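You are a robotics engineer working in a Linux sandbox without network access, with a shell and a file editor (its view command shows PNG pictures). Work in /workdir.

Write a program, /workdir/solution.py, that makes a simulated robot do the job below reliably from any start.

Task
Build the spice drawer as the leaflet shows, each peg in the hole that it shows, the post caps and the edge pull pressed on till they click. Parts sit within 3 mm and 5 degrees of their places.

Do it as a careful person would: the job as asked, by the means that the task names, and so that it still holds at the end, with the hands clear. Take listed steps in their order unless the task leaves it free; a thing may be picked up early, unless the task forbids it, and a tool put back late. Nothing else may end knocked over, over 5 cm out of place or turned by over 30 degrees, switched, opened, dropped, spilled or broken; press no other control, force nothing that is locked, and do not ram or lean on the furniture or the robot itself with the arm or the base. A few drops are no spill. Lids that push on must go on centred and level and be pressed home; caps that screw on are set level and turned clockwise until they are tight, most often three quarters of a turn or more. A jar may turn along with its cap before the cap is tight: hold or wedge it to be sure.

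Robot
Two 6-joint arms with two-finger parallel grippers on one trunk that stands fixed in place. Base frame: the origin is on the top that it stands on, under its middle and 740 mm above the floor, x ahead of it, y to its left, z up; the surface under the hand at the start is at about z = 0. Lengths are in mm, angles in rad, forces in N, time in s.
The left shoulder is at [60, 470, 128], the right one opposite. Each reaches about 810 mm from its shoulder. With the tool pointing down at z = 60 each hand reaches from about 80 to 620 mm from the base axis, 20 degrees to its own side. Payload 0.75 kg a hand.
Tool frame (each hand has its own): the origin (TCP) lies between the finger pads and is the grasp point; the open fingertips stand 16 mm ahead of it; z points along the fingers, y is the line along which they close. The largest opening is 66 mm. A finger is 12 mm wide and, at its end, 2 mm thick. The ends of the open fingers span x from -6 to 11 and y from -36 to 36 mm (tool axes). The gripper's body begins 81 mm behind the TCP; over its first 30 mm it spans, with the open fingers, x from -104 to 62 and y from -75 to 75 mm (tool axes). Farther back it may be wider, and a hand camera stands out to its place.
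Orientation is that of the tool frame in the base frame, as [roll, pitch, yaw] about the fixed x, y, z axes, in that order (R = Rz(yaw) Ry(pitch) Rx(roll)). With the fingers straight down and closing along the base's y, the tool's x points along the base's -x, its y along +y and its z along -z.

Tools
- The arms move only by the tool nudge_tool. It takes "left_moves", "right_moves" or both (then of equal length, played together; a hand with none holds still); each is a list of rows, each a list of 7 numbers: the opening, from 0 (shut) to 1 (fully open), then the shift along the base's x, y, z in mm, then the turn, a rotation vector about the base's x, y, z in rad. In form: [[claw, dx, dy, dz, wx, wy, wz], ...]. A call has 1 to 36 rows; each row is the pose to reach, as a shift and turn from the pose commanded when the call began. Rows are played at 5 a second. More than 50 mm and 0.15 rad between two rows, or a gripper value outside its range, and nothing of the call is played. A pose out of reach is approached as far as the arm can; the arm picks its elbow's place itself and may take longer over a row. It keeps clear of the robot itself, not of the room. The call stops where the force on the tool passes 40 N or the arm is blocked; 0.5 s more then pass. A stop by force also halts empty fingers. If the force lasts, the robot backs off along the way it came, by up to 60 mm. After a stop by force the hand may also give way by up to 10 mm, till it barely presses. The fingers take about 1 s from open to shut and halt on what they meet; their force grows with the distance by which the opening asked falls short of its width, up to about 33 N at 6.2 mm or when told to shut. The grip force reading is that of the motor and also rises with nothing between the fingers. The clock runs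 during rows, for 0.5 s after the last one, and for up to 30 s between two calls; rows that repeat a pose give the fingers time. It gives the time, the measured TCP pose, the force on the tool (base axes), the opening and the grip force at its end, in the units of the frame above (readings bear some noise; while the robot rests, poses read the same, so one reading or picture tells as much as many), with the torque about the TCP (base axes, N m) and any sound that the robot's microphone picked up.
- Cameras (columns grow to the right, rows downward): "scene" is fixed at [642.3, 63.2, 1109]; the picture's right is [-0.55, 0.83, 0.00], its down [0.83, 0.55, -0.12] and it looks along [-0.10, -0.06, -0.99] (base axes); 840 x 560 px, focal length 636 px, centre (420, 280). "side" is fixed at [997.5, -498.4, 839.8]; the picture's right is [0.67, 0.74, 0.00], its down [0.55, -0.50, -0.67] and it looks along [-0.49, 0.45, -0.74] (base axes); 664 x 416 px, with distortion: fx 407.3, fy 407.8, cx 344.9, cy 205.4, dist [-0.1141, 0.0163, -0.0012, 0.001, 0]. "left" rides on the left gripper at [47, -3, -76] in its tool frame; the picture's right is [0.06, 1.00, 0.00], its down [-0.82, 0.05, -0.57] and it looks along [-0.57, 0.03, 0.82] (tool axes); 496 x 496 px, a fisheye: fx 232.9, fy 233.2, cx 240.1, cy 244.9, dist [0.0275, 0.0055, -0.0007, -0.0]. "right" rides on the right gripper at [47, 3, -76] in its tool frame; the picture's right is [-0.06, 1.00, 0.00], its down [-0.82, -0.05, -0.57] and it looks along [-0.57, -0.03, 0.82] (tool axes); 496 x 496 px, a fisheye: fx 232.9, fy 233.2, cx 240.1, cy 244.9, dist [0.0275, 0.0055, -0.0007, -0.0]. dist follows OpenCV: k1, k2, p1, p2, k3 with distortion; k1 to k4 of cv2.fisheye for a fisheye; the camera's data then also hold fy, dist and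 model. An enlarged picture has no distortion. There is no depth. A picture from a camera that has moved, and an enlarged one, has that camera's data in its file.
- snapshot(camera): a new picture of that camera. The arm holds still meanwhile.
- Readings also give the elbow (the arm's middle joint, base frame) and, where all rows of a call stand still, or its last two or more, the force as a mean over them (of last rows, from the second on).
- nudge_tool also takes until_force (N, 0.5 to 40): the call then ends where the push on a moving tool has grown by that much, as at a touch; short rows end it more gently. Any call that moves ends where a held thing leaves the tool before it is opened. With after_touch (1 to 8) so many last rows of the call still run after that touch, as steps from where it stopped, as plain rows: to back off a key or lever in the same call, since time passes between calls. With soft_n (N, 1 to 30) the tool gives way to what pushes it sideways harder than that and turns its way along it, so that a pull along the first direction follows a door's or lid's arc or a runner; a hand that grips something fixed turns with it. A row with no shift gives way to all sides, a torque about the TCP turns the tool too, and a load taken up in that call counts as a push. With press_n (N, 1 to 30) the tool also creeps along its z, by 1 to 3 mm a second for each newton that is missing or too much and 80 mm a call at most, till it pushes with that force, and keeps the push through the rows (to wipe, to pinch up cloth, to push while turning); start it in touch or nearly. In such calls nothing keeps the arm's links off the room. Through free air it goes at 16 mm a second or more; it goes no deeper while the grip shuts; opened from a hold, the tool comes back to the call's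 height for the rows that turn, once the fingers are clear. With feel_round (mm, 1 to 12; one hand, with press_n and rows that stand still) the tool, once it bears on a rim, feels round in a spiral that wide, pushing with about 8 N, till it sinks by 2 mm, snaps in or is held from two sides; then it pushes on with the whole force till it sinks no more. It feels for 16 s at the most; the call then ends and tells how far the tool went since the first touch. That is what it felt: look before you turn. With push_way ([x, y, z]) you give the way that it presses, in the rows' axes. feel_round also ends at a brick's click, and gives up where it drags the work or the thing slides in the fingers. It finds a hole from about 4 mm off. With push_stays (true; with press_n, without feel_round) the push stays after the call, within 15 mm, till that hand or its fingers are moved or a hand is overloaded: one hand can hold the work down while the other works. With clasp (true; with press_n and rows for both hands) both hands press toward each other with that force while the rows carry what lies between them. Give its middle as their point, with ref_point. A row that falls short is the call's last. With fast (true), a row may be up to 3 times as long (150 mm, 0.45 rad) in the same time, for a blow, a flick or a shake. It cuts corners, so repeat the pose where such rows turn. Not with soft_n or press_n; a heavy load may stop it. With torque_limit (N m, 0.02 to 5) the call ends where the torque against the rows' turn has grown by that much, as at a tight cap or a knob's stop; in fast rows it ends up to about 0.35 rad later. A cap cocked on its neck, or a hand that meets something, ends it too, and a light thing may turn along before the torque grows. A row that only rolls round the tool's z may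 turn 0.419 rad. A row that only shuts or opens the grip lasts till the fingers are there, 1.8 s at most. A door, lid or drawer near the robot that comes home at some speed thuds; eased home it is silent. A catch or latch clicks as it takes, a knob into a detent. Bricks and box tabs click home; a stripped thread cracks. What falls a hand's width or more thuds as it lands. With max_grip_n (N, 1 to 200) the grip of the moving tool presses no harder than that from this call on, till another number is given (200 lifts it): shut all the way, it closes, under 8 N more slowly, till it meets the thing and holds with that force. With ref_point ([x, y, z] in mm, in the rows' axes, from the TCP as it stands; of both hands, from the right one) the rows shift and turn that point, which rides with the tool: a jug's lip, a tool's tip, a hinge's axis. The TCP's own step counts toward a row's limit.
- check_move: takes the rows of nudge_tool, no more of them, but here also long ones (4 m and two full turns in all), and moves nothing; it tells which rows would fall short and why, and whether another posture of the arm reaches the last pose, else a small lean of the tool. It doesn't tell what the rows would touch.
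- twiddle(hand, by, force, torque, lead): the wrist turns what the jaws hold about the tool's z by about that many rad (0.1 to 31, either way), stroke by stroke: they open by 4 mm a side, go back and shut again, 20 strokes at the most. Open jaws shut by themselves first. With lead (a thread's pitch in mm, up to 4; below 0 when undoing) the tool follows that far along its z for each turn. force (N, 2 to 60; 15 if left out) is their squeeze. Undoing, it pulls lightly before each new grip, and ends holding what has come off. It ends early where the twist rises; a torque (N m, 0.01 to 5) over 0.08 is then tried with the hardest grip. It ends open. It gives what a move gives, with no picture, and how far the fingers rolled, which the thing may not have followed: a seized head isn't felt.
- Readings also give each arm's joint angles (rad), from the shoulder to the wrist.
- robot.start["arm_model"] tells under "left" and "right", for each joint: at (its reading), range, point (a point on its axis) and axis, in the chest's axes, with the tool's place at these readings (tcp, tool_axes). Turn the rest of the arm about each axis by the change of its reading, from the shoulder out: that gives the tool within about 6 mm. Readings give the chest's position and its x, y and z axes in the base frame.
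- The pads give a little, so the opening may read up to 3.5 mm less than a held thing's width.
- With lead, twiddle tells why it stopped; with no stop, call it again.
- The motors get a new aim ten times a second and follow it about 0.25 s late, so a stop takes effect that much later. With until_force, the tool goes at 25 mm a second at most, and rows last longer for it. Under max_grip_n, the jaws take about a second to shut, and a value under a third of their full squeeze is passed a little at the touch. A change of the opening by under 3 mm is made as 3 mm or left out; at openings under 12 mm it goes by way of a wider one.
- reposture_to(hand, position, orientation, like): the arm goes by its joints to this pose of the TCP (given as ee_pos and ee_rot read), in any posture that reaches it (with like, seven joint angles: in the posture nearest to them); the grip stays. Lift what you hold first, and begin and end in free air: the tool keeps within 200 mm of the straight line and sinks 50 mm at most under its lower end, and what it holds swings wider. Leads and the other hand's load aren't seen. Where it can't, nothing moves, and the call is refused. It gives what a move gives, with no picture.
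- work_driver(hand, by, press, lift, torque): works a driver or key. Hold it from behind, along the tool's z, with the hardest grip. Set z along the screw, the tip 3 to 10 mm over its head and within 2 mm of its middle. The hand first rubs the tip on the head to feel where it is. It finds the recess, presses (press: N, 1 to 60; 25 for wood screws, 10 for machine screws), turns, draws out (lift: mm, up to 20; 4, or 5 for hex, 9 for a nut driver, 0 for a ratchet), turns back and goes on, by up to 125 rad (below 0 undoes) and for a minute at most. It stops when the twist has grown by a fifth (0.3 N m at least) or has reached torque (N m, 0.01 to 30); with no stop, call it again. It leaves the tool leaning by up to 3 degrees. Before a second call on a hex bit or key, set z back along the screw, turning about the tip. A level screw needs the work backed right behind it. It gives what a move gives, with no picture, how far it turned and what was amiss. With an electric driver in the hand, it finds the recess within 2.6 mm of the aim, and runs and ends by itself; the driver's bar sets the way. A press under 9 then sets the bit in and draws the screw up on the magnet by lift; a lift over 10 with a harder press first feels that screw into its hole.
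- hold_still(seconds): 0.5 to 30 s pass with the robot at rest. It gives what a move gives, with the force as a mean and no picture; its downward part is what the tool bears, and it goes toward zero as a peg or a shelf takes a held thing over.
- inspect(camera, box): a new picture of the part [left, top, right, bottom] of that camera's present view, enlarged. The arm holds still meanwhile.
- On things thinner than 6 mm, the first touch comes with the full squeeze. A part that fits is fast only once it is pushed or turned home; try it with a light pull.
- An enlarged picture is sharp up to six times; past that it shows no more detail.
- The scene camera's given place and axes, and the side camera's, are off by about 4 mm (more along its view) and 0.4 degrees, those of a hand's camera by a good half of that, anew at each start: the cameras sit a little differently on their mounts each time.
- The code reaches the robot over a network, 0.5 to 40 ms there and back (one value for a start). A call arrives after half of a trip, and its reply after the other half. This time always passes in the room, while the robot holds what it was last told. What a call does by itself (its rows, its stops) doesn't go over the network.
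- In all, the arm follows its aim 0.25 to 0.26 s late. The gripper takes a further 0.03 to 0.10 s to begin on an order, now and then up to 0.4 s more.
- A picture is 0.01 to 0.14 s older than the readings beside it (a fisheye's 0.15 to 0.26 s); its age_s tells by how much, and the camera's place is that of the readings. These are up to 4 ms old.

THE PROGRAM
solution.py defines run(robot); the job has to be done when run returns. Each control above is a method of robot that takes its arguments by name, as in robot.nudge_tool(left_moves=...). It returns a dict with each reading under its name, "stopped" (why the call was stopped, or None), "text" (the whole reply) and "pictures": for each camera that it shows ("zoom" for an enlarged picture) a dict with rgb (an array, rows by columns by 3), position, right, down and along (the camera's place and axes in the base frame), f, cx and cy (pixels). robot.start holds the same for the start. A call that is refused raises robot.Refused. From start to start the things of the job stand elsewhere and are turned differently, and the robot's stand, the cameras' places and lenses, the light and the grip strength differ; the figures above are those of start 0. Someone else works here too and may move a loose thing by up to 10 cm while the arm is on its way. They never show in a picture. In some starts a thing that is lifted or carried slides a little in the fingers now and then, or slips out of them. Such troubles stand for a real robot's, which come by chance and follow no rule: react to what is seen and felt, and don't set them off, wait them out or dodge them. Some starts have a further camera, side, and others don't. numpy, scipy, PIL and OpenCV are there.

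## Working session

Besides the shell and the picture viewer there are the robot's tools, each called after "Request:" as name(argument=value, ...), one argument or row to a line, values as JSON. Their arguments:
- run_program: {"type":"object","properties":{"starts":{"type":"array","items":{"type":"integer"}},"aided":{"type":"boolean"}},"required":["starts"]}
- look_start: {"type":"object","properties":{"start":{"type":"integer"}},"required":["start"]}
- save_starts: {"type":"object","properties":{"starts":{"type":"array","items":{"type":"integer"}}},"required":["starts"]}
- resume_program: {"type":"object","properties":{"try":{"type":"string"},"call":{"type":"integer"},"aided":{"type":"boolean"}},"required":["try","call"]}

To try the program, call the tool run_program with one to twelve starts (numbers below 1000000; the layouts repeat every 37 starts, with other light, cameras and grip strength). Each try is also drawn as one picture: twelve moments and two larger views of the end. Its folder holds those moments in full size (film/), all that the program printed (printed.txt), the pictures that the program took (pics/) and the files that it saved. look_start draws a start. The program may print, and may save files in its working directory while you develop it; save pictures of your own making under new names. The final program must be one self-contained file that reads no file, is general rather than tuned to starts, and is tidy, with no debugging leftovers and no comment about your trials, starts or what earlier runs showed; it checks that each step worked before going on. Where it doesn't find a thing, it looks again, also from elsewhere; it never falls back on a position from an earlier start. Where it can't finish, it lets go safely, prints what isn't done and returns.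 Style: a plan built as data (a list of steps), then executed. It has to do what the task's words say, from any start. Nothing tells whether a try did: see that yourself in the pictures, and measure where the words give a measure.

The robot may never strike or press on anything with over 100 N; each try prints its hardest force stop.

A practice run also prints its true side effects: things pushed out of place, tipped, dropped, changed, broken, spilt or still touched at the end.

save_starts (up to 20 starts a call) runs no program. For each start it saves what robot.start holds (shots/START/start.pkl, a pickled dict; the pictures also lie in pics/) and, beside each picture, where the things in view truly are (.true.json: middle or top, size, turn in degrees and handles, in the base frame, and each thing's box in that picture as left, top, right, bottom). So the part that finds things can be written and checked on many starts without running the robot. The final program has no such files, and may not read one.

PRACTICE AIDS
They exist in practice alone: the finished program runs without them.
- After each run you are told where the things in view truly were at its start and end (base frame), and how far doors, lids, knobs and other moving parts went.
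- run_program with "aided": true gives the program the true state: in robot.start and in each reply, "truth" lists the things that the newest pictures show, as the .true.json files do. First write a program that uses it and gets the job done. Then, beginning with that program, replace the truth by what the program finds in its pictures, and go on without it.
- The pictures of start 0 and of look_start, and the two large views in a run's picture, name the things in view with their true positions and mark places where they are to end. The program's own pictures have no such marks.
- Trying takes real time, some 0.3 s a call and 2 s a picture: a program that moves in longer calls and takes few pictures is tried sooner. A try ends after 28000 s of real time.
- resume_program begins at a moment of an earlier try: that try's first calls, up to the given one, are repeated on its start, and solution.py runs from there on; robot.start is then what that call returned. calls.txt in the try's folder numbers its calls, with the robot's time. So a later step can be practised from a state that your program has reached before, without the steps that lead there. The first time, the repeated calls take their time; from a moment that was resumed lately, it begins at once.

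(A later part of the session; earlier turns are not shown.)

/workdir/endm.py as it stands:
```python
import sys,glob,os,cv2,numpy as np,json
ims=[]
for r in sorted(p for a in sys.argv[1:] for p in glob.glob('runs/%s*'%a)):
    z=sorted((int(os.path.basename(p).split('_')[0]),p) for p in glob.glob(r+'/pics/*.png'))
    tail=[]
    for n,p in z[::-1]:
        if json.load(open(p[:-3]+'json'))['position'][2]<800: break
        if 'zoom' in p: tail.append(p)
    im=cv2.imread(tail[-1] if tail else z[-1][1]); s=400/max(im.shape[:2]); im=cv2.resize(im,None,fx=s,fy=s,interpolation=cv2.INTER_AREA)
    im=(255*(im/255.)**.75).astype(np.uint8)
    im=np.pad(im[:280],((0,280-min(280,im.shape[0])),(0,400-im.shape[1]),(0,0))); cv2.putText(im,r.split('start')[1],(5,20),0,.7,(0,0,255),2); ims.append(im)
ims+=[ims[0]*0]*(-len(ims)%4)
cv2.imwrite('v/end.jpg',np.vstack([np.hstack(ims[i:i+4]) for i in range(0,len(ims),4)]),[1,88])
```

Request:
run_program(
  starts=[1037,1038,1039,1040,1041,1042,1043,1044,1045,1046,1047,1048],
  aided=false,
)

```text
start 1037: the program ran to its end; ended at 3152 s after 1976 calls; force stops 0; side effects: none; picture: runs/077_start1037/film.png
truly, at the start (base frame, mm): drawer bottom middle [512.0, -37.0, 11.0], turned 93.0 degrees; corner post middle [410.0, 194.0, 52.0], turned 90.0 degrees; corner post middle [410.0, 248.0, 52.0], turned 90.0 degrees; corner post middle [410.0, 302.0, 52.0], turned 90.0 degrees; corner post middle [410.0, 356.0, 52.0], turned 90.0 degrees; jar peg middle [500.0, 483.0, 34.0], turned -45.0 degrees; jar peg middle [480.0, 248.0, 41.0], turned 90.0 degrees; jar peg middle [480.0, 302.0, 41.0], turned 90.0 degrees; jar peg middle [583.0, 139.0, 34.0], turned -102.0 degrees; short divider middle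 [625.0, -410.0, 36.0], turned 90.0 degrees; short divider middle [625.0, -260.0, 36.0], turned 90.0 degrees; long divider middle [572.0, -335.0, 36.0], turned 90.0 degrees; plain side panel middle [525.0, -335.0, 44.0], turned 90.0 degrees; ribbed side panel middle [477.0, -335.0, 44.0], turned 90.0 degrees; back panel middle [427.0, -335.0, 44.0], turned 90.0 degrees; oak front panel middle [287.0, -360.0, 11.0], turned -97.0 degrees
truly, at the end (base frame, mm): drawer bottom middle [485.0, -46.0, 11.0], turned 73.0 degrees; corner post middle [419.0, 108.0, 55.0], turned -107.0 degrees; corner post middle [345.0, -137.0, 55.0], turned -17.0 degrees; corner post middle [626.0, 45.0, 55.0], turned 162.0 degrees; corner post middle [551.0, -200.0, 55.0], turned 73.0 degrees; jar peg middle [534.0, 42.0, 44.0], turned -9.0 degrees; jar peg middle [440.0, 34.0, 44.0], turned 75.0 degrees; jar peg middle [473.0, -10.0, 44.0], turned 119.0 degrees; jar peg middle [557.0, -36.0, 44.0], turned -102.0 degrees; short divider middle [433.0, -97.0, 49.0], turned 73.0 degrees; short divider middle [500.0, -117.0, 49.0], turned 73.0 degrees; long divider middle [481.0, -48.0, 49.0], turned 163.0 degrees; plain side panel middle [522.0, 77.0, 57.0], turned 163.0 degrees; ribbed side panel middle [448.0, -166.0, 57.0], turned 163.0 degrees; back panel middle [383.0, -16.0, 57.0], turned 73.0 degrees; oak front panel middle [585.0, -77.0, 57.0], turned 73.0 degrees
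Trying again, as there is no way to get the post to its place.
Trying again, as there is no way to get the post to its place.
Trying again, as the long divider can't be fitted as it lies in the fingers.
Trying again, as the long divider can't be fitted as it lies in the fingers.
The spice drawer is built.

start 1038: the program ran to its end; ended at 1624 s after 1042 calls; force stops 0; side effects: none; picture: runs/077_start1038/film.png
truly, at the start (base frame, mm): drawer bottom middle [504.0, 0.0, 11.0], turned 94.0 degrees; corner post middle [410.0, 194.0, 52.0], turned 90.0 degrees; corner post middle [410.0, 248.0, 52.0], turned 90.0 degrees; corner post middle [410.0, 302.0, 52.0], turned 90.0 degrees; corner post middle [410.0, 356.0, 52.0], turned 90.0 degrees; jar peg middle [666.0, 59.0, 34.0], turned -40.0 degrees; jar peg middle [480.0, 248.0, 41.0], turned 90.0 degrees; jar peg middle [480.0, 302.0, 41.0], turned 90.0 degrees; jar peg middle [258.0, 272.0, 34.0], turned -9.0 degrees; short divider middle [625.0, -410.0, 36.0], turned 90.0 degrees; short divider middle [625.0, -260.0, 36.0], turned 90.0 degrees; long divider middle [572.0, -335.0, 36.0], turned 90.0 degrees; plain side panel middle [525.0, -335.0, 44.0], turned 90.0 degrees; ribbed side panel middle [477.0, -335.0, 44.0], turned 90.0 degrees; back panel middle [427.0, -335.0, 44.0], turned 90.0 degrees; oak front panel middle [372.0, -335.0, 44.0], turned 90.0 degrees
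truly, at the end (base frame, mm): drawer bottom middle [478.0, -26.0, 11.0], turned 71.0 degrees; corner post middle [418.0, 130.0, 55.0], turned -109.0 degrees; corner post middle [335.0, -112.0, 55.0], turned -19.0 degrees; corner post middle [622.0, 60.0, 55.0], turned 161.0 degrees; corner post middle [539.0, -182.0, 55.0], turned 71.0 degrees; jar peg middle [550.0, -19.0, 44.0], turned -73.0 degrees; jar peg middle [437.0, 56.0, 44.0], turned 86.0 degrees; jar peg middle [467.0, 9.0, 44.0], turned -79.0 degrees; jar peg middle [531.0, 60.0, 44.0], turned 58.0 degrees; short divider middle [625.0, -410.0, 36.0], turned 90.0 degrees; short divider middle [625.0, -260.0, 36.0], turned 90.0 degrees; long divider middle [572.0, -335.0, 36.0], turned 90.0 degrees; plain side panel middle [520.0, 96.0, 57.0], turned 161.0 degrees; ribbed side panel middle [438.0, -145.0, 57.0], turned 161.0 degrees; back panel middle [430.0, -335.0, 43.0], turned 90.0 degrees; oak front panel middle [398.0, -336.0, 44.0], turned 90.0 degrees
Trying again, as a move of the right arm was cut short (stopped in row 11 (right hand): the held thing left the tool; the commanded pose is now the measured one).
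Trying again, as there is no way to get the oak front panel to its place.
Trying again, as there is no way to get the oak front panel to its place.
Trying again, as there is no way to get the oak front panel to its place.
Trying again, as there is no way to get the oak front panel to its place.
Trying again, as there is no way to get the oak front panel to its place.
Trying again, as there is no way to get the oak front panel to its place.
Stopped, as there is no way to get the oak front panel to its place.
Not done: the oak front panel at (108, 0) on the drawer bottom; the back panel at (-108, 0) on the drawer bottom; the long divider at (-2, 0) on the drawer bottom; the short divider at (-35, -64) on the drawer bottom; the short divider at (35, -64) on the drawer bottom; the cap at (108, -128) on the drawer bottom; the cap at (108, 128) on the drawer bottom; the cap at (-108, -128) on the drawer bottom; the cap at (-108, 128) on the drawer bottom; the edge pull at (108, 0) on the drawer bottom; a last look

start 1039: the program ran to its end; ended at 3062 s after 1740 calls; force stops 0; side effects: none; picture: runs/077_start1039/film.png
truly, at the start (base frame, mm): drawer bottom middle [503.0, 19.0, 11.0], turned 91.0 degrees; corner post middle [407.0, 249.0, 52.0], turned 90.0 degrees; corner post middle [407.0, 303.0, 52.0], turned 90.0 degrees; corner post middle [407.0, 357.0, 52.0], turned 90.0 degrees; corner post middle [407.0, 411.0, 52.0], turned 90.0 degrees; jar peg middle [483.0, 205.0, 34.0], turned 113.0 degrees; jar peg middle [477.0, 303.0, 41.0], turned 90.0 degrees; jar peg middle [477.0, 357.0, 41.0], turned 90.0 degrees; jar peg middle [670.0, 172.0, 34.0], turned 148.0 degrees; short divider middle [625.0, -360.0, 36.0], turned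 90.0 degrees; short divider middle [625.0, -210.0, 36.0], turned 90.0 degrees; long divider middle [572.0, -285.0, 36.0], turned 90.0 degrees; plain side panel middle [525.0, -285.0, 44.0], turned 90.0 degrees; ribbed side panel middle [477.0, -285.0, 44.0], turned 90.0 degrees; back panel middle [427.0, -285.0, 44.0], turned 90.0 degrees; oak front panel middle [292.0, -322.0, 11.0], turned -98.0 degrees
truly, at the end (base frame, mm): drawer bottom middle [480.0, 21.0, 11.0], turned 110.0 degrees; corner post middle [539.0, 179.0, 55.0], turned -160.0 degrees; corner post middle [335.0, 105.0, 55.0], turned -70.0 degrees; corner post middle [421.0, -136.0, 55.0], turned 20.0 degrees; corner post middle [625.0, -63.0, 55.0], turned 110.0 degrees; jar peg middle [532.0, 72.0, 44.0], turned 147.0 degrees; jar peg middle [396.0, 59.0, 44.0], turned 155.0 degrees; jar peg middle [449.0, 42.0, 44.0], turned -146.0 degrees; jar peg middle [467.0, 121.0, 44.0], turned -176.0 degrees; short divider middle [468.0, -51.0, 49.0], turned 110.0 degrees; short divider middle [534.0, -28.0, 49.0], turned 110.0 degrees; long divider middle [477.0, 18.0, 49.0], turned -160.0 degrees; plain side panel middle [436.0, 142.0, 57.0], turned -160.0 degrees; ribbed side panel middle [522.0, -97.0, 57.0], turned -160.0 degrees; back panel middle [380.0, -15.0, 57.0], turned 110.0 degrees; oak front panel middle [580.0, 58.0, 57.0], turned 110.0 degrees
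The spice drawer is built.

start 1040: the program ran to its end; ended at 2841 s after 1791 calls; force stops 0; side effects: none; picture: runs/077_start1040/film.png
truly, at the start (base frame, mm): drawer bottom middle [530.0, -11.0, 11.0], turned 82.0 degrees; corner post middle [410.0, 194.0, 52.0], turned 90.0 degrees; corner post middle [410.0, 248.0, 52.0], turned 90.0 degrees; corner post middle [410.0, 302.0, 52.0], turned 90.0 degrees; corner post middle [410.0, 356.0, 52.0], turned 90.0 degrees; jar peg middle [671.0, 181.0, 34.0], turned -162.0 degrees; jar peg middle [480.0, 248.0, 41.0], turned 90.0 degrees; jar peg middle [480.0, 302.0, 41.0], turned 90.0 degrees; jar peg middle [549.0, 436.0, 34.0], turned -15.0 degrees; short divider middle [625.0, -410.0, 36.0], turned 90.0 degrees; short divider middle [625.0, -260.0, 36.0], turned 90.0 degrees; long divider middle [572.0, -335.0, 36.0], turned 90.0 degrees; plain side panel middle [525.0, -335.0, 44.0], turned 90.0 degrees; ribbed side panel middle [477.0, -335.0, 44.0], turned 90.0 degrees; back panel middle [427.0, -335.0, 44.0], turned 90.0 degrees; oak front panel middle [289.0, -324.0, 41.0], turned 161.0 degrees
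truly, at the end (base frame, mm): drawer bottom middle [507.0, -26.0, 11.0], turned 68.0 degrees; corner post middle [454.0, 133.0, 55.0], turned -112.0 degrees; corner post middle [358.0, -104.0, 55.0], turned -22.0 degrees; corner post middle [655.0, 52.0, 55.0], turned 156.0 degrees; corner post middle [558.0, -186.0, 55.0], turned 68.0 degrees; jar peg middle [564.0, 57.0, 44.0], turned 132.0 degrees; jar peg middle [469.0, 58.0, 44.0], turned 98.0 degrees; jar peg middle [497.0, 10.0, 44.0], turned -53.0 degrees; jar peg middle [579.0, -23.0, 44.0], turned -151.0 degrees; short divider middle [449.0, -72.0, 49.0], turned 68.0 degrees; short divider middle [514.0, -99.0, 49.0], turned 68.0 degrees; long divider middle [502.0, -28.0, 49.0], turned 158.0 degrees; plain side panel middle [554.0, 93.0, 57.0], turned 158.0 degrees; ribbed side panel middle [459.0, -143.0, 57.0], turned 158.0 degrees; back panel middle [408.0, 13.0, 57.0], turned 68.0 degrees; oak front panel middle [604.0, -66.0, 57.0], turned 68.0 degrees
The spice drawer is built.

start 1041: the program ran to its end; ended at 2922 s after 1852 calls; force stops 0; side effects: none; picture: runs/077_start1041/film.png
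truly, at the start (base frame, mm): drawer bottom middle [499.0, -16.0, 11.0], turned 93.0 degrees; corner post middle [409.0, 199.0, 52.0], turned 91.0 degrees; corner post middle [408.0, 253.0, 52.0], turned 91.0 degrees; corner post middle [408.0, 307.0, 52.0], turned 91.0 degrees; corner post middle [407.0, 361.0, 52.0], turned 91.0 degrees; jar peg middle [671.0, -71.0, 34.0], turned -95.0 degrees; jar peg middle [478.0, 254.0, 41.0], turned 91.0 degrees; jar peg middle [478.0, 308.0, 41.0], turned 91.0 degrees; jar peg middle [360.0, 448.0, 34.0], turned -54.0 degrees; short divider middle [625.0, -410.0, 36.0], turned 90.0 degrees; short divider middle [625.0, -260.0, 36.0], turned 90.0 degrees; long divider middle [572.0, -335.0, 36.0], turned 90.0 degrees; plain side panel middle [525.0, -335.0, 44.0], turned 90.0 degrees; ribbed side panel middle [477.0, -335.0, 44.0], turned 90.0 degrees; back panel middle [427.0, -335.0, 44.0], turned 90.0 degrees; oak front panel middle [372.0, -335.0, 44.0], turned 90.0 degrees
truly, at the end (base frame, mm): drawer bottom middle [484.0, -4.0, 11.0], turned 106.0 degrees; corner post middle [552.0, 149.0, 55.0], turned -163.0 degrees; corner post middle [344.0, 88.0, 55.0], turned -74.0 degrees; corner post middle [417.0, -158.0, 55.0], turned 16.0 degrees; corner post middle [624.0, -97.0, 55.0], turned 107.0 degrees; jar peg middle [539.0, 43.0, 44.0], turned -70.0 degrees; jar peg middle [403.0, 39.0, 44.0], turned -123.0 degrees; jar peg middle [455.0, 19.0, 44.0], turned -154.0 degrees; jar peg middle [478.0, 96.0, 44.0], turned -24.0 degrees; short divider middle [468.0, -76.0, 49.0], turned 106.0 degrees; short divider middle [535.0, -57.0, 49.0], turned 106.0 degrees; long divider middle [482.0, -8.0, 49.0], turned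 -163.0 degrees; plain side panel middle [448.0, 118.0, 57.0], turned -164.0 degrees; ribbed side panel middle [519.0, -125.0, 57.0], turned -164.0 degrees; back panel middle [383.0, -35.0, 57.0], turned 106.0 degrees; oak front panel middle [586.0, 26.0, 57.0], turned 106.0 degrees
Trying again, as the left arm fell short.
The spice drawer is built.

start 1042: the program ran to its end; ended at 2886 s after 1812 calls; force stops 0; side effects: none; picture: runs/077_start1042/film.png
truly, at the start (base frame, mm): drawer bottom middle [535.0, -14.0, 11.0], turned 99.0 degrees; corner post middle [410.0, 194.0, 52.0], turned 90.0 degrees; corner post middle [410.0, 248.0, 52.0], turned 90.0 degrees; corner post middle [410.0, 302.0, 52.0], turned 90.0 degrees; corner post middle [410.0, 356.0, 52.0], turned 90.0 degrees; jar peg middle [513.0, 441.0, 34.0], turned -174.0 degrees; jar peg middle [480.0, 248.0, 41.0], turned 90.0 degrees; jar peg middle [480.0, 302.0, 41.0], turned 90.0 degrees; jar peg middle [374.0, 415.0, 34.0], turned -18.0 degrees; short divider middle [625.0, -410.0, 36.0], turned 90.0 degrees; short divider middle [625.0, -260.0, 36.0], turned 90.0 degrees; long divider middle [572.0, -335.0, 36.0], turned 90.0 degrees; plain side panel middle [525.0, -335.0, 44.0], turned 90.0 degrees; ribbed side panel middle [477.0, -335.0, 44.0], turned 90.0 degrees; back panel middle [427.0, -335.0, 44.0], turned 90.0 degrees; oak front panel middle [372.0, -335.0, 44.0], turned 90.0 degrees
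truly, at the end (base frame, mm): drawer bottom middle [487.0, -39.0, 11.0], turned 112.0 degrees; corner post middle [339.0, 37.0, 55.0], turned -68.0 degrees; corner post middle [436.0, -199.0, 55.0], turned 22.0 degrees; corner post middle [538.0, 120.0, 55.0], turned -158.0 degrees; corner post middle [636.0, -116.0, 55.0], turned 113.0 degrees; jar peg middle [470.0, 60.0, 44.0], turned -61.0 degrees; jar peg middle [402.0, -5.0, 44.0], turned 127.0 degrees; jar peg middle [455.0, -20.0, 44.0], turned -157.0 degrees; jar peg middle [537.0, 13.0, 44.0], turned 112.0 degrees; short divider middle [479.0, -113.0, 49.0], turned 113.0 degrees; short divider middle [544.0, -86.0, 49.0], turned 113.0 degrees; long divider middle [485.0, -43.0, 49.0], turned -157.0 degrees; plain side panel middle [438.0, 79.0, 57.0], turned -157.0 degrees; ribbed side panel middle [535.0, -156.0, 57.0], turned -157.0 degrees; back panel middle [390.0, -81.0, 57.0], turned 112.0 degrees; oak front panel middle [584.0, 1.0, 57.0], turned 112.0 degrees
Trying again, as the peg isn't where it was.
Trying again, as the peg isn't where it was.
Trying again, as the drawer bottom slipped from between the fingertips.
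Trying again, as the edge pull isn't where it was.
Trying again, as there is no way to get the edge pull to its place.
The spice drawer is built.

start 1043: the program ran to its end; ended at 3000 s after 1964 calls; force stops 0; side effects: none; picture: runs/077_start1043/film.png
truly, at the start (base frame, mm): drawer bottom middle [520.0, -22.0, 11.0], turned 91.0 degrees; corner post middle [407.0, 204.0, 52.0], turned 89.0 degrees; corner post middle [408.0, 258.0, 52.0], turned 89.0 degrees; corner post middle [409.0, 312.0, 52.0], turned 89.0 degrees; corner post middle [410.0, 366.0, 52.0], turned 89.0 degrees; jar peg middle [672.0, -92.0, 34.0], turned -83.0 degrees; jar peg middle [478.0, 257.0, 41.0], turned 89.0 degrees; jar peg middle [479.0, 311.0, 41.0], turned 89.0 degrees; jar peg middle [333.0, 209.0, 34.0], turned -22.0 degrees; short divider middle [625.0, -410.0, 36.0], turned 90.0 degrees; short divider middle [625.0, -260.0, 36.0], turned 90.0 degrees; long divider middle [572.0, -335.0, 36.0], turned 90.0 degrees; plain side panel middle [525.0, -335.0, 44.0], turned 90.0 degrees; ribbed side panel middle [477.0, -335.0, 44.0], turned 90.0 degrees; back panel middle [427.0, -335.0, 44.0], turned 90.0 degrees; oak front panel middle [281.0, -405.0, 35.0], turned -92.0 degrees
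truly, at the end (base frame, mm): drawer bottom middle [496.0, -22.0, 11.0], turned 69.0 degrees; corner post middle [442.0, 136.0, 55.0], turned -111.0 degrees; corner post middle [349.0, -102.0, 55.0], turned -21.0 degrees; corner post middle [643.0, 58.0, 55.0], turned 158.0 degrees; corner post middle [551.0, -181.0, 55.0], turned 69.0 degrees; jar peg middle [569.0, -18.0, 44.0], turned -17.0 degrees; jar peg middle [458.0, 62.0, 44.0], turned 84.0 degrees; jar peg middle [487.0, 14.0, 44.0], turned -172.0 degrees; jar peg middle [552.0, 62.0, 44.0], turned 36.0 degrees; short divider middle [440.0, -69.0, 49.0], turned 69.0 degrees; short divider middle [505.0, -94.0, 49.0], turned 69.0 degrees; long divider middle [492.0, -24.0, 49.0], turned 159.0 degrees; plain side panel middle [542.0, 98.0, 57.0], turned 159.0 degrees; ribbed side panel middle [450.0, -139.0, 57.0], turned 159.0 degrees; back panel middle [397.0, 16.0, 57.0], turned 69.0 degrees; oak front panel middle [594.0, -61.0, 57.0], turned 69.0 degrees
Trying again, as there is no clear way for the right arm.
The spice drawer is built.

start 1044: the program ran to its end; ended at 2934 s after 1859 calls; force stops 0; side effects: none; picture: runs/077_start1044/film.png
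truly, at the start (base frame, mm): drawer bottom middle [487.0, -64.0, 11.0], turned 93.0 degrees; corner post middle [410.0, 144.0, 52.0], turned 90.0 degrees; corner post middle [410.0, 198.0, 52.0], turned 90.0 degrees; corner post middle [410.0, 252.0, 52.0], turned 90.0 degrees; corner post middle [410.0, 306.0, 52.0], turned 90.0 degrees; jar peg middle [658.0, 51.0, 34.0], turned 169.0 degrees; jar peg middle [480.0, 198.0, 41.0], turned 90.0 degrees; jar peg middle [480.0, 252.0, 41.0], turned 90.0 degrees; jar peg middle [378.0, 376.0, 34.0], turned 160.0 degrees; short divider middle [625.0, -460.0, 36.0], turned 90.0 degrees; short divider middle [625.0, -310.0, 36.0], turned 90.0 degrees; long divider middle [572.0, -385.0, 36.0], turned 90.0 degrees; plain side panel middle [525.0, -385.0, 44.0], turned 90.0 degrees; ribbed side panel middle [477.0, -385.0, 44.0], turned 90.0 degrees; back panel middle [427.0, -385.0, 44.0], turned 90.0 degrees; oak front panel middle [307.0, -447.0, 41.0], turned -137.0 degrees
truly, at the end (base frame, mm): drawer bottom middle [461.0, -62.0, 11.0], turned 81.0 degrees; corner post middle [374.0, 81.0, 55.0], turned -99.0 degrees; corner post middle [333.0, -172.0, 55.0], turned -9.0 degrees; corner post middle [588.0, 47.0, 55.0], turned 169.0 degrees; corner post middle [547.0, -206.0, 55.0], turned 81.0 degrees; jar peg middle [531.0, -43.0, 44.0], turned 141.0 degrees; jar peg middle [406.0, 12.0, 44.0], turned 81.0 degrees; jar peg middle [444.0, -29.0, 44.0], turned 171.0 degrees; jar peg middle [498.0, 31.0, 44.0], turned -86.0 degrees; short divider middle [484.0, -131.0, 49.0], turned 81.0 degrees; short divider middle [415.0, -120.0, 49.0], turned 81.0 degrees; long divider middle [457.0, -65.0, 49.0], turned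 171.0 degrees; plain side panel middle [480.0, 64.0, 57.0], turned 171.0 degrees; ribbed side panel middle [440.0, -186.0, 57.0], turned 171.0 degrees; back panel middle [356.0, -46.0, 57.0], turned 81.0 degrees; oak front panel middle [564.0, -80.0, 57.0], turned 81.0 degrees
Trying again, as things aren't where they were.
Trying again, as things aren't where they were.
Trying again, as the oak front panel is the other way round in the fingers.
The spice drawer is built.

start 1045: the program ran to its end; ended at 2667 s after 1674 calls; force stops 0; side effects: none; picture: runs/077_start1045/film.png
truly, at the start (base frame, mm): drawer bottom middle [524.0, -83.0, 11.0], turned 95.0 degrees; corner post middle [410.0, 144.0, 52.0], turned 90.0 degrees; corner post middle [410.0, 198.0, 52.0], turned 90.0 degrees; corner post middle [410.0, 252.0, 52.0], turned 90.0 degrees; corner post middle [410.0, 306.0, 52.0], turned 90.0 degrees; jar peg middle [507.0, 368.0, 34.0], turned -36.0 degrees; jar peg middle [480.0, 198.0, 41.0], turned 90.0 degrees; jar peg middle [480.0, 252.0, 41.0], turned 90.0 degrees; jar peg middle [344.0, 62.0, 34.0], turned -50.0 degrees; short divider middle [625.0, -460.0, 36.0], turned 90.0 degrees; short divider middle [625.0, -310.0, 36.0], turned 90.0 degrees; long divider middle [572.0, -385.0, 36.0], turned 90.0 degrees; plain side panel middle [525.0, -385.0, 44.0], turned 90.0 degrees; ribbed side panel middle [477.0, -385.0, 44.0], turned 90.0 degrees; back panel middle [427.0, -385.0, 44.0], turned 90.0 degrees; oak front panel middle [372.0, -385.0, 44.0], turned 90.0 degrees
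truly, at the end (base frame, mm): drawer bottom middle [496.0, -63.0, 11.0], turned 75.0 degrees; corner post middle [426.0, 89.0, 55.0], turned -105.0 degrees; corner post middle [358.0, -158.0, 55.0], turned -15.0 degrees; corner post middle [634.0, 32.0, 55.0], turned 163.0 degrees; corner post middle [566.0, -216.0, 55.0], turned 75.0 degrees; jar peg middle [568.0, -52.0, 44.0], turned 19.0 degrees; jar peg middle [449.0, 16.0, 44.0], turned 120.0 degrees; jar peg middle [483.0, -28.0, 44.0], turned 150.0 degrees; jar peg middle [543.0, 26.0, 44.0], turned 12.0 degrees; short divider middle [512.0, -134.0, 49.0], turned 75.0 degrees; short divider middle [445.0, -116.0, 49.0], turned 75.0 degrees; long divider middle [492.0, -65.0, 49.0], turned 165.0 degrees; plain side panel middle [529.0, 60.0, 57.0], turned 165.0 degrees; ribbed side panel middle [462.0, -184.0, 57.0], turned 164.0 degrees; back panel middle [394.0, -36.0, 57.0], turned 75.0 degrees; oak front panel middle [597.0, -92.0, 57.0], turned 75.0 degrees
Trying again, as the edge pull isn't where it was.
The spice drawer is built.

start 1046: the program ran to its end; ended at 2564 s after 1658 calls; force stops 0; side effects: none; picture: runs/077_start1046/film.png
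truly, at the start (base frame, mm): drawer bottom middle [516.0, -38.0, 11.0], turned 88.0 degrees; corner post middle [410.0, 194.0, 52.0], turned 90.0 degrees; corner post middle [410.0, 248.0, 52.0], turned 90.0 degrees; corner post middle [410.0, 302.0, 52.0], turned 90.0 degrees; corner post middle [410.0, 356.0, 52.0], turned 90.0 degrees; jar peg middle [676.0, 243.0, 34.0], turned -150.0 degrees; jar peg middle [480.0, 248.0, 41.0], turned 90.0 degrees; jar peg middle [480.0, 302.0, 41.0], turned 90.0 degrees; jar peg middle [327.0, 339.0, 34.0], turned -173.0 degrees; short divider middle [625.0, -410.0, 36.0], turned 90.0 degrees; short divider middle [625.0, -260.0, 36.0], turned 90.0 degrees; long divider middle [572.0, -335.0, 36.0], turned 90.0 degrees; plain side panel middle [525.0, -335.0, 44.0], turned 90.0 degrees; ribbed side panel middle [478.0, -335.0, 44.0], turned 90.0 degrees; back panel middle [428.0, -335.0, 44.0], turned 90.0 degrees; oak front panel middle [372.0, -335.0, 44.0], turned 90.0 degrees
truly, at the end (base frame, mm): drawer bottom middle [492.0, -30.0, 11.0], turned 68.0 degrees; corner post middle [439.0, 129.0, 55.0], turned -112.0 degrees; corner post middle [344.0, -108.0, 55.0], turned -22.0 degrees; corner post middle [640.0, 49.0, 55.0], turned 156.0 degrees; corner post middle [544.0, -189.0, 55.0], turned 68.0 degrees; jar peg middle [565.0, -27.0, 44.0], turned 141.0 degrees; jar peg middle [454.0, 54.0, 44.0], turned 98.0 degrees; jar peg middle [483.0, 7.0, 44.0], turned -67.0 degrees; jar peg middle [549.0, 53.0, 44.0], turned -146.0 degrees; short divider middle [435.0, -76.0, 49.0], turned 68.0 degrees; short divider middle [500.0, -102.0, 49.0], turned 68.0 degrees; long divider middle [488.0, -31.0, 49.0],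 turned 158.0 degrees; plain side panel middle [539.0, 89.0, 57.0], turned 158.0 degrees; ribbed side panel middle [445.0, -146.0, 57.0], turned 158.0 degrees; back panel middle [393.0, 9.0, 57.0], turned 68.0 degrees; oak front panel middle [589.0, -70.0, 57.0], turned 68.0 degrees
Trying again, as a move of the right arm was cut short (stopped in row 7 (right hand): the held thing left the tool; the commanded pose is now the measured one).
The spice drawer is built.

start 1047: the program ran to its end; ended at 2746 s after 1797 calls; force stops 0; side effects: none; picture: runs/077_start1047/film.png
truly, at the start (base frame, mm): drawer bottom middle [479.0, -62.0, 11.0], turned 91.0 degrees; corner post middle [405.0, 147.0, 52.0], turned 88.0 degrees; corner post middle [407.0, 201.0, 52.0], turned 88.0 degrees; corner post middle [409.0, 255.0, 52.0], turned 88.0 degrees; corner post middle [411.0, 309.0, 52.0], turned 88.0 degrees; jar peg middle [654.0, -121.0, 34.0], turned -164.0 degrees; jar peg middle [477.0, 198.0, 41.0], turned 88.0 degrees; jar peg middle [479.0, 252.0, 41.0], turned 88.0 degrees; jar peg middle [651.0, 50.0, 34.0], turned -61.0 degrees; short divider middle [625.0, -460.0, 36.0], turned 90.0 degrees; short divider middle [625.0, -310.0, 36.0], turned 90.0 degrees; long divider middle [572.0, -385.0, 36.0], turned 90.0 degrees; plain side panel middle [525.0, -385.0, 44.0], turned 90.0 degrees; ribbed side panel middle [477.0, -385.0, 44.0], turned 90.0 degrees; back panel middle [427.0, -385.0, 44.0], turned 90.0 degrees; oak front panel middle [372.0, -385.0, 44.0], turned 90.0 degrees
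truly, at the end (base frame, mm): drawer bottom middle [461.0, -63.0, 11.0], turned 79.0 degrees; corner post middle [331.0, -169.0, 55.0], turned -11.0 degrees; corner post middle [379.0, 83.0, 55.0], turned -101.0 degrees; corner post middle [591.0, 43.0, 55.0], turned 168.0 degrees; corner post middle [543.0, -209.0, 55.0], turned 79.0 degrees; jar peg middle [501.0, 29.0, 44.0], turned -139.0 degrees; jar peg middle [408.0, 12.0, 44.0], turned 79.0 degrees; jar peg middle [445.0, -29.0, 44.0], turned 172.0 degrees; jar peg middle [531.0, -45.0, 44.0], turned -67.0 degrees; short divider middle [483.0, -133.0, 49.0], turned 79.0 degrees; short divider middle [414.0, -119.0, 49.0], turned 79.0 degrees; long divider middle [457.0, -66.0, 49.0], turned 169.0 degrees; plain side panel middle [484.0, 63.0, 57.0], turned 169.0 degrees; ribbed side panel middle [437.0, -187.0, 57.0], turned 169.0 degrees; back panel middle [357.0, -44.0, 57.0], turned 79.0 degrees; oak front panel middle [564.0, -83.0, 57.0], turned 79.0 degrees
Trying again, as things aren't where they were.
The spice drawer is built.

start 1048: the program ran to its end; ended at 2528 s after 1659 calls; force stops 0; side effects: none; picture: runs/077_start1048/film.png
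truly, at the start (base frame, mm): drawer bottom middle [499.0, -3.0, 11.0], turned 90.0 degrees; corner post middle [410.0, 194.0, 52.0], turned 90.0 degrees; corner post middle [410.0, 248.0, 52.0], turned 90.0 degrees; corner post middle [410.0, 302.0, 52.0], turned 90.0 degrees; corner post middle [410.0, 356.0, 52.0], turned 90.0 degrees; jar peg middle [220.0, 316.0, 34.0], turned 98.0 degrees; jar peg middle [480.0, 248.0, 41.0], turned 90.0 degrees; jar peg middle [480.0, 302.0, 41.0], turned 90.0 degrees; jar peg middle [335.0, 393.0, 34.0], turned -130.0 degrees; short divider middle [625.0, -410.0, 36.0], turned 90.0 degrees; short divider middle [625.0, -260.0, 36.0], turned 90.0 degrees; long divider middle [572.0, -335.0, 36.0], turned 90.0 degrees; plain side panel middle [525.0, -335.0, 44.0], turned 90.0 degrees; ribbed side panel middle [477.0, -335.0, 44.0], turned 90.0 degrees; back panel middle [427.0, -335.0, 44.0], turned 90.0 degrees; oak front panel middle [372.0, -335.0, 44.0], turned 90.0 degrees
truly, at the end (base frame, mm): drawer bottom middle [483.0, -26.0, 11.0], turned 69.0 degrees; corner post middle [427.0, 132.0, 55.0], turned -111.0 degrees; corner post middle [337.0, -109.0, 55.0], turned -21.0 degrees; corner post middle [629.0, 56.0, 55.0], turned 158.0 degrees; corner post middle [539.0, -184.0, 55.0], turned 69.0 degrees; jar peg middle [538.0, 58.0, 44.0], turned -153.0 degrees; jar peg middle [444.0, 57.0, 44.0], turned 85.0 degrees; jar peg middle [473.0, 10.0, 44.0], turned -174.0 degrees; jar peg middle [556.0, -21.0, 44.0], turned 111.0 degrees; short divider middle [428.0, -74.0, 49.0], turned 70.0 degrees; short divider middle [493.0, -99.0, 49.0], turned 70.0 degrees; long divider middle [479.0, -28.0, 49.0], turned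 159.0 degrees; plain side panel middle [528.0, 94.0, 57.0], turned 159.0 degrees; ribbed side panel middle [439.0, -144.0, 57.0], turned 159.0 degrees; back panel middle [384.0, 10.0, 57.0], turned 69.0 degrees; oak front panel middle [581.0, -64.0, 57.0], turned 69.0 degrees
The spice drawer is built.
```

```bash
cd /workdir && cmp solution.py final_077.py && ./py endm.py 077 && ls runs/077_start1038 && cat runs/077_start1038/printed.txt | tail -30 | cut -c1-220; ls src; wc -l src/*
```

```text
calls.txt
film
film.png
pics
printed.txt
solution.py
Trying again, as a move of the right arm was cut short (stopped in row 11 (right hand): the held thing left the tool; the commanded pose is now the measured one).
Trying again, as there is no way to get the oak front panel to its place.
Trying again, as there is no way to get the oak front panel to its place.
Trying again, as there is no way to get the oak front panel to its place.
Trying again, as there is no way to get the oak front panel to its place.
Trying again, as there is no way to get the oak front panel to its place.
Trying again, as there is no way to get the oak front panel to its place.
Stopped, as there is no way to get the oak front panel to its place.
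Not done: the oak front panel at (108, 0) on the drawer bottom; the back panel at (-108, 0) on the drawer bottom; the long divider at (-2, 0) on the drawer bottom; the short divider at (-35, -64) on the drawer bottom; th
arm.py
cam.py
carry.py
cell.py
devhooks.py
find.py
fit.py
geo.py
kinds.py
main.py
plan.py
shapes.py
survey.py
work.py
   263 src/arm.py
    98 src/cam.py
   262 src/carry.py
   277 src/cell.py
    81 src/devhooks.py
   125 src/find.py
   222 src/fit.py
   171 src/geo.py
   137 src/kinds.py
   129 src/main.py
   151 src/plan.py
   213 src/shapes.py
   301 src/survey.py
   526 src/work.py
  2956 total
```

View /workdir/v/end.jpg

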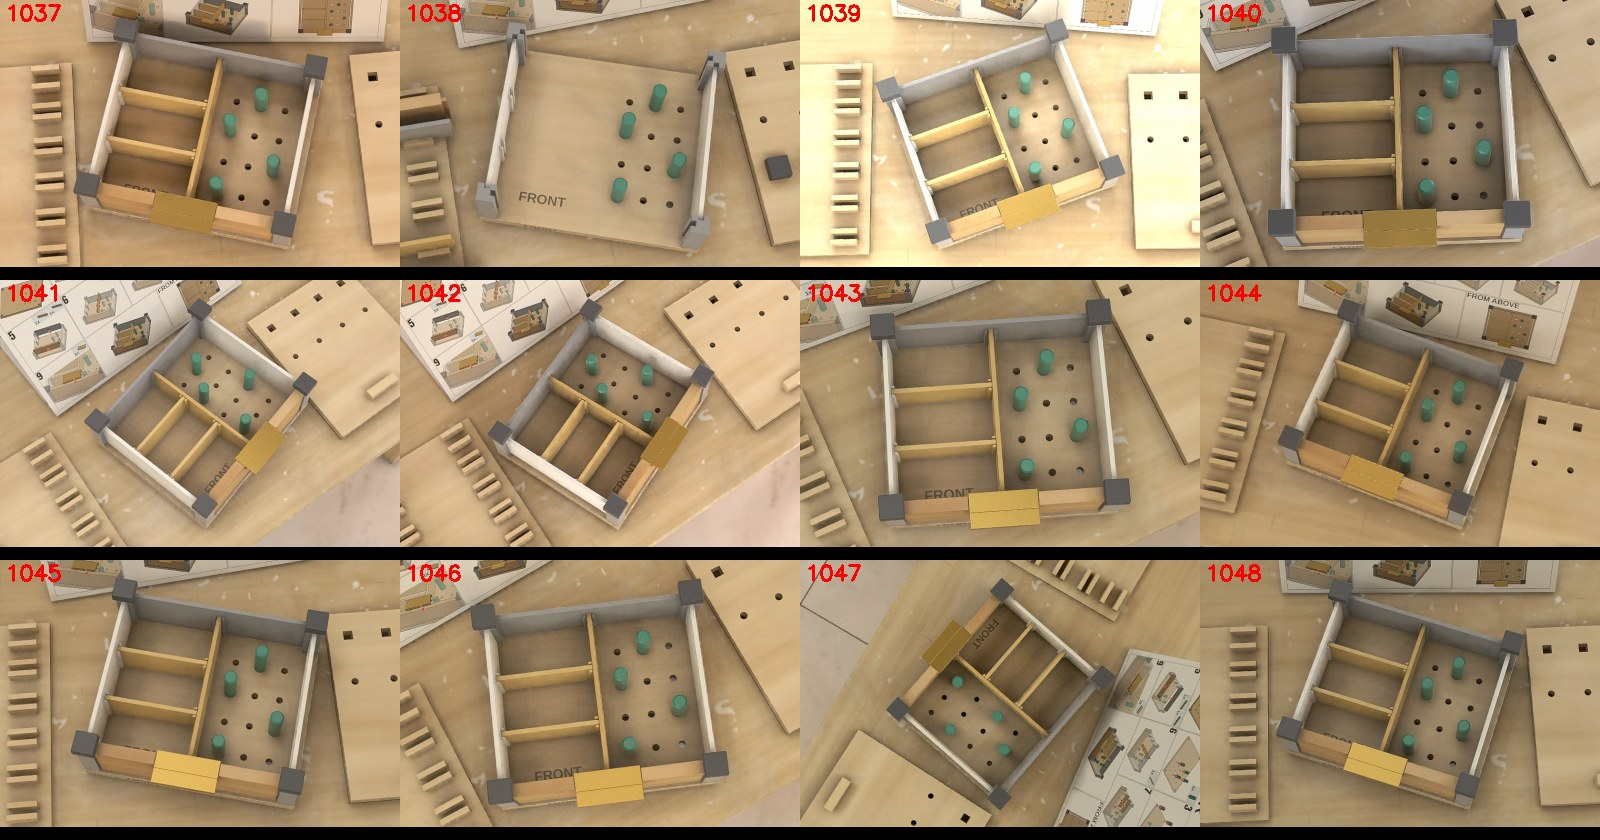

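View /workdir/runs/077_start1038/film.png

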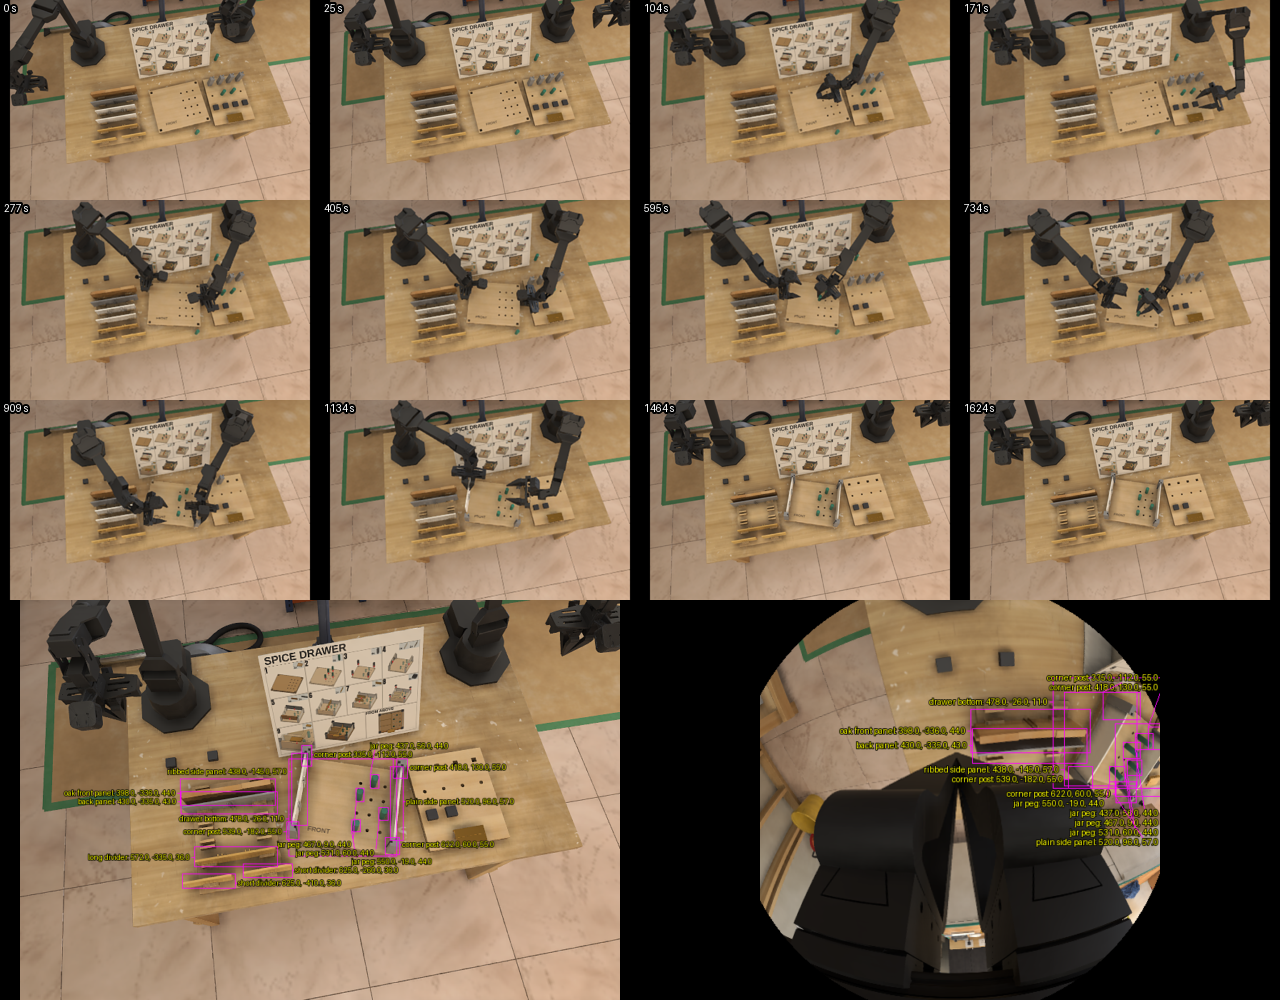

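```bash
cd /workdir && cat > meas077.py <<'EOF'
import numpy as np
# board (x,y,turn); posts; pegs; shorts; long; plain; ribbed; back; oak  (x,y,turn)
D={
1037:[(485,-46,73),(419,108,-107),(345,-137,-17),(626,45,162),(551,-200,73),(534,42),(440,34),(473,-10),(557,-36),(433,-97,73),(500,-117,73),(481,-48,163),(522,77,163),(448,-166,163),(383,-16,73),(585,-77,73)],
1039:[(480,21,110),(539,179,-160),(335,105,-70),(421,-136,20),(625,-63,110),(532,72),(396,59),(449,42),(467,121),(468,-51,110),(534,-28,110),(477,18,-160),(436,142,-160),(522,-97,-160),(380,-15,110),(580,58,110)],
1040:[(507,-26,68),(454,133,-112),(358,-104,-22),(655,52,156),(558,-186,68),(564,57),(469,58),(497,10),(579,-23),(449,-72,68),(514,-99,68),(502,-28,158),(554,93,158),(459,-143,158),(408,13,68),(604,-66,68)],
1041:[(484,-4,106),(552,149,-163),(344,88,-74),(417,-158,16),(624,-97,107),(539,43),(403,39),(455,19),(478,96),(468,-76,106),(535,-57,106),(482,-8,-163),(448,118,-164),(519,-125,-164),(383,-35,106),(586,26,106)],
1042:[(487,-39,112),(339,37,-68),(436,-199,22),(538,120,-158),(636,-116,113),(470,60),(402,-5),(455,-20),(537,13),(479,-113,113),(544,-86,113),(485,-43,-157),(438,79,-157),(535,-156,-157),(390,-81,112),(584,1,112)],
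1043:[(496,-22,69),(442,136,-111),(349,-102,-21),(643,58,158),(551,-181,69),(569,-18),(458,62),(487,14),(552,62),(440,-69,69),(505,-94,69),(492,-24,159),(542,98,159),(450,-139,159),(397,16,69),(594,-61,69)],
1044:[(461,-62,81),(374,81,-99),(333,-172,-9),(588,47,169),(547,-206,81),(531,-43),(406,12),(444,-29),(498,31),(484,-131,81),(415,-120,81),(457,-65,171),(480,64,171),(440,-186,171),(356,-46,81),(564,-80,81)],
1045:[(496,-63,75),(426,89,-105),(358,-158,-15),(634,32,163),(566,-216,75),(568,-52),(449,16),(483,-28),(543,26),(512,-134,75),(445,-116,75),(492,-65,165),(529,60,165),(462,-184,164),(394,-36,75),(597,-92,75)],
1046:[(492,-30,68),(439,129,-112),(344,-108,-22),(640,49,156),(544,-189,68),(565,-27),(454,54),(483,7),(549,53),(435,-76,68),(500,-102,68),(488,-31,158),(539,89,158),(445,-146,158),(393,9,68),(589,-70,68)],
1047:[(461,-63,79),(331,-169,-11),(379,83,-101),(591,43,168),(543,-209,79),(501,29),(408,12),(445,-29),(531,-45),(483,-133,79),(414,-119,79),(457,-66,169),(484,63,169),(437,-187,169),(357,-44,79),(564,-83,79)],
1048:[(483,-26,69),(427,132,-111),(337,-109,-21),(629,56,158),(539,-184,69),(538,58),(444,57),(473,10),(556,-21),(428,-74,70),(493,-99,70),(479,-28,159),(528,94,159),(439,-144,159),(384,10,69),(581,-64,69)],
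}
for s,r in D.items():
    x,y,t=r[0]; a=np.radians(t-90); R=np.array([[np.cos(a),np.sin(a)],[-np.sin(a),np.cos(a)]])
    L=[tuple(np.round(R@(np.array(p[:2])-(x,y))).astype(int).tolist()) for p in r[1:]]
    turn=max(abs((p[2]-t+45)%90-45) for p in r[1:] if len(p)==3)
    print(s,'posts',sorted(L[:4]),'pegs',sorted(L[4:8]),'rest',sorted(L[8:10])+L[10:],'turn',turn)
EOF
./py meas077.py; grep -n "left the tool" runs/077_start1038/calls.txt | cut -c1-200; tail -5 runs/077_start1038/calls.txt | cut -c1-200; cat src/main.py
```

```text
1037 posts [(-108, 128), (-107, -128), (108, -128), (108, 128)] pegs [(-66, 63), (-22, 31), (21, 98), (66, 31)] rest [(-35, -64), (35, -64), (-3, -3), (-1, 128), (0, -126), (-106, -1), (105, 0)] turn 1
1039 posts [(-109, -127), (-108, 129), (108, -129), (109, 128)] pegs [(-66, 64), (-22, 30), (22, 98), (66, 30)] rest [(-36, -64), (34, -65), (-4, -2), (0, 129), (-1, -125), (-106, 0), (107, 1)] turn 0
1040 posts [(-109, -128), (-109, 128), (107, -129), (108, 128)] pegs [(-67, 64), (-23, 30), (22, 98), (66, 30)] rest [(-37, -64), (34, -65), (-4, -4), (-1, 128), (-1, -126), (-106, -1), (105, -1)] turn 2
1041 posts [(-109, 127), (-107, -130), (108, 128), (109, -128)] pegs [(-66, 64), (-22, 30), (22, 98), (66, 30)] rest [(-35, -65), (34, -65), (-3, -3), (-1, 127), (0, -126), (-106, -2), (106, 1)] turn 1
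1042 posts [(-109, 126), (-107, -129), (107, 128), (109, -127)] pegs [(-66, 63), (-23, 30), (21, 98), (66, 29)] rest [(-35, -66), (35, -65), (-3, -3), (-1, 128), (1, -126), (-106, -3), (105, 1)] turn 1
1043 posts [(-109, -127), (-107, 128), (108, -129), (109, 127)] pegs [(-66, 65), (-21, 30), (22, 98), (67, 30)] rest [(-35, -64), (34, -64), (-3, -3), (0, 129), (-1, -126), (-106, 0), (105, -1)] turn 1
1044 posts [(-109, -129), (-108, 128), (107, -129), (108, 128)] pegs [(-66, 64), (-22, 30), (22, 98), (66, 30)] rest [(-36, -64), (34, -65), (-3, -4), (-1, 127), (-1, -126), (-106, -1), (105, -2)] turn 2
1045 posts [(-109, -127), (-107, 129), (107, -130), (109, 127)] pegs [(-66, 64), (-22, 30), (22, 98), (67, 29)] rest [(-36, -64), (34, -64), (-3, -3), (0, 127), (-2, -126), (-106, 0), (105, -2)] turn 2
1046 posts [(-109, 128), (-108, -128), (108, -128), (108, 129)] pegs [(-67, 64), (-22, 31), (22, 98), (67, 30)] rest [(-36, -64), (34, -64), (-3, -2), (-1, 128), (0, -125), (-106, -1), (105, -1)] turn 2
1047 posts [(-108, 128), (-107, -129), (107, 129), (108, -128)] pegs [(-66, 64), (-22, 30), (22, 98), (65, 31)] rest [(-35, -64), (35, -65), (-3, -4), (-1, 128), (0, -126), (-106, -1), (105, 0)] turn 1
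1048 posts [(-109, 127), (-107, -130), (107, 129), (109, -127)] pegs [(-66, 64), (-22, 30), (21, 98), (66, 31)] rest [(-34, -65), (35, -65), (-3, -3), (-1, 128), (1, -126), (-105, -2), (105, 0)] turn 1
1038 1614.5 s inspect
1039 1614.6 s inspect
1040 1615.2 s inspect
1041 1622.6 s nudge_tool
1042 1623.9 s nudge_tool


# ---------------------------------------------------------------- the job

ATTEMPTS = 8
# A fit or a plan that has nothing to go on ends in one of the errors that follow Trouble.
FAILURES = (Trouble, ValueError, IndexError, cv2.error)


@dataclass
class Chore:
    """A step that fits no part."""
    aim: str
    action: object
    done: bool = False

    def __str__(self):
        return self.aim

    def do(self, cell):
        self.action(cell)
        self.done = True


def plan(holes):
    """The leaflet's steps; places are in the frame of the drawer bottom, with x to its front."""
    corners = [at(108, -128), at(108, 128, 0, 90), at(-108, -128, 0, -90), at(-108, 128, 0, 180)]
    uprights = [Step(PEG_KIND, at(x, y), push_in, (11.2,)) for x, y in holes] + [Step(POST_KIND, corner, push_in, (13.7,)) for corner in corners]
    rest = [Step(RIBBED_KIND, at(0, -128), slide_in, (80,)),
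            Step(PLAIN_KIND, at(0, 128), slide_in, (80,)),
            Step(FRONT_KIND, at(108.4, 0, 0, 90), slide_in, (80,)),
            Step(BACK_KIND, at(-108, 0, 0, -90), slide_in, (80,)),
            Step(LONG_KIND, at(-2.5, 0, 0, 180), slide_in, (70, 52), drop=10),
            *[Step(SHORT_KIND, at(x, -64, 0, 90), slide_in, (70, 53), drop=10) for x in (-35, 35)],
            *[Step(CAP_KIND, shifted(corner, UP * POST_HEIGHT), cap_on, (8,), dip=10 * DEG) for corner in corners],
            Step(PULL_KIND, at(108, 0, NOTCH_HEIGHT), pull_on, (10,), dip=5 * DEG)]
    return [Chore("the caps laid out", share_caps),
            Chore("the drawer bottom within reach", lambda cell: bring_within_reach(cell, uprights + rest)), *uprights,
            Chore("the drawer within reach", lambda cell: bring_within_reach(cell, rest)), *rest, Chore("a last look", look_round)]


def take_stock(cell):
    """Finds everything on the table and calibrates the arms; gives the holes for the pegs."""
    insist(cell, clear_the_view)
    cell.board = seek(cell, BOTTOM_KIND, find_board)
    seek(cell, LEAFLET_KIND, find_leaflet)
    seek(cell, RACK_KIND, find_holder, RACK_TOP, 3)
    seek(cell, TRAY_KIND, find_holder, TRAY_TOP, 8)
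    look_round(cell)
    for arm in cell.arms:
        insist(cell, calibrate, arm)
    for kind in STOCK:
        if cell.lacks(kind):
            seek(cell, kind, find_part)
    for peg in cell.loose(PEG_KIND):
        peg.glimpse = None if peg.T[2, 2] > 0.99 else peg.glimpse
    return seek(cell, LEAFLET_KIND, read_leaflet)


def withdraw(cell):
    """Takes the strain off the arms and brings them out of the way, with what they still hold."""
    for arm in cell.arms:
        arm.relax()
        if arm.load and not arm.holds:
            cell.forget(arm.load)
            arm.load = None
        if not arm.load and arm.width > 66 * arm.claw + 2:
            arm.grip(arm.width + RELEASE_SPREAD, rows=2)
        cell.back_off(arm)
    cell.park()


def insist(cell, action, *more):
    """Tries an action till it works, taking stock anew after each trouble."""
    for attempt in range(1, ATTEMPTS + 1):
        try:
            if attempt > 1:
                withdraw(cell)
            if attempt > 1 and cell.board:
                look_round(cell)
            return action(cell, *more)
        except FAILURES as trouble:
            log('TROUBLE', trouble, 'call', CALLS[0], '' if isinstance(trouble, Trouble) else 'BUG ' + traceback.format_exc())  #dev
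            tripped(cell)  #dev
            if attempt == ATTEMPTS:
                raise
            print(f"Trying again, as {trouble}.")


def advance(cell, steps):
    """Does the first step that isn't done; that may be an earlier one whose part has come loose."""
    step = next(step for step in steps if not step.done)
    if any(arm.load and arm.load.kind is not getattr(step, "kind", None) for arm in cell.arms):
        let_go(cell)
    try:
        step.do(cell)
    except NoWay:
        if any(arm.load for arm in cell.arms):
            let_go(cell)
        else:
            strays = [part for part in cell.loose(getattr(step, "kind", CAP_KIND)) if part.strayed]
            hemmed = [] if any(lay_aside(cell, part) for part in strays) else [part for part in strays if part.holder is not cell.board]
            bring_within_reach(cell, [s for s in steps if isinstance(s, Step)], hemmed)
        raise


def let_go(cell):
    withdraw(cell)
    for arm in cell.arms:
        if arm.load:
            set_down(cell, arm)
    cell.park()


def run(robot):
    cell, steps = Cell(robot), None
    try:
        steps = plan(take_stock(cell))
        for _ in range(len(steps) + ATTEMPTS):
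            if not all(step.done for step in steps):
                insist(cell, advance, steps)
    except FAILURES as trouble:
        print(f"Stopped, as {trouble}.")
        try:
            let_go(cell)
        except FAILURES as more:
            print(f"The hands couldn't be cleared, as {more}.")
    undone = ["the whole drawer"] if steps is None else [str(step) for step in steps if not step.done]
    print("Not done: " + "; ".join(undone) if undone else "The spice drawer is built.")
```

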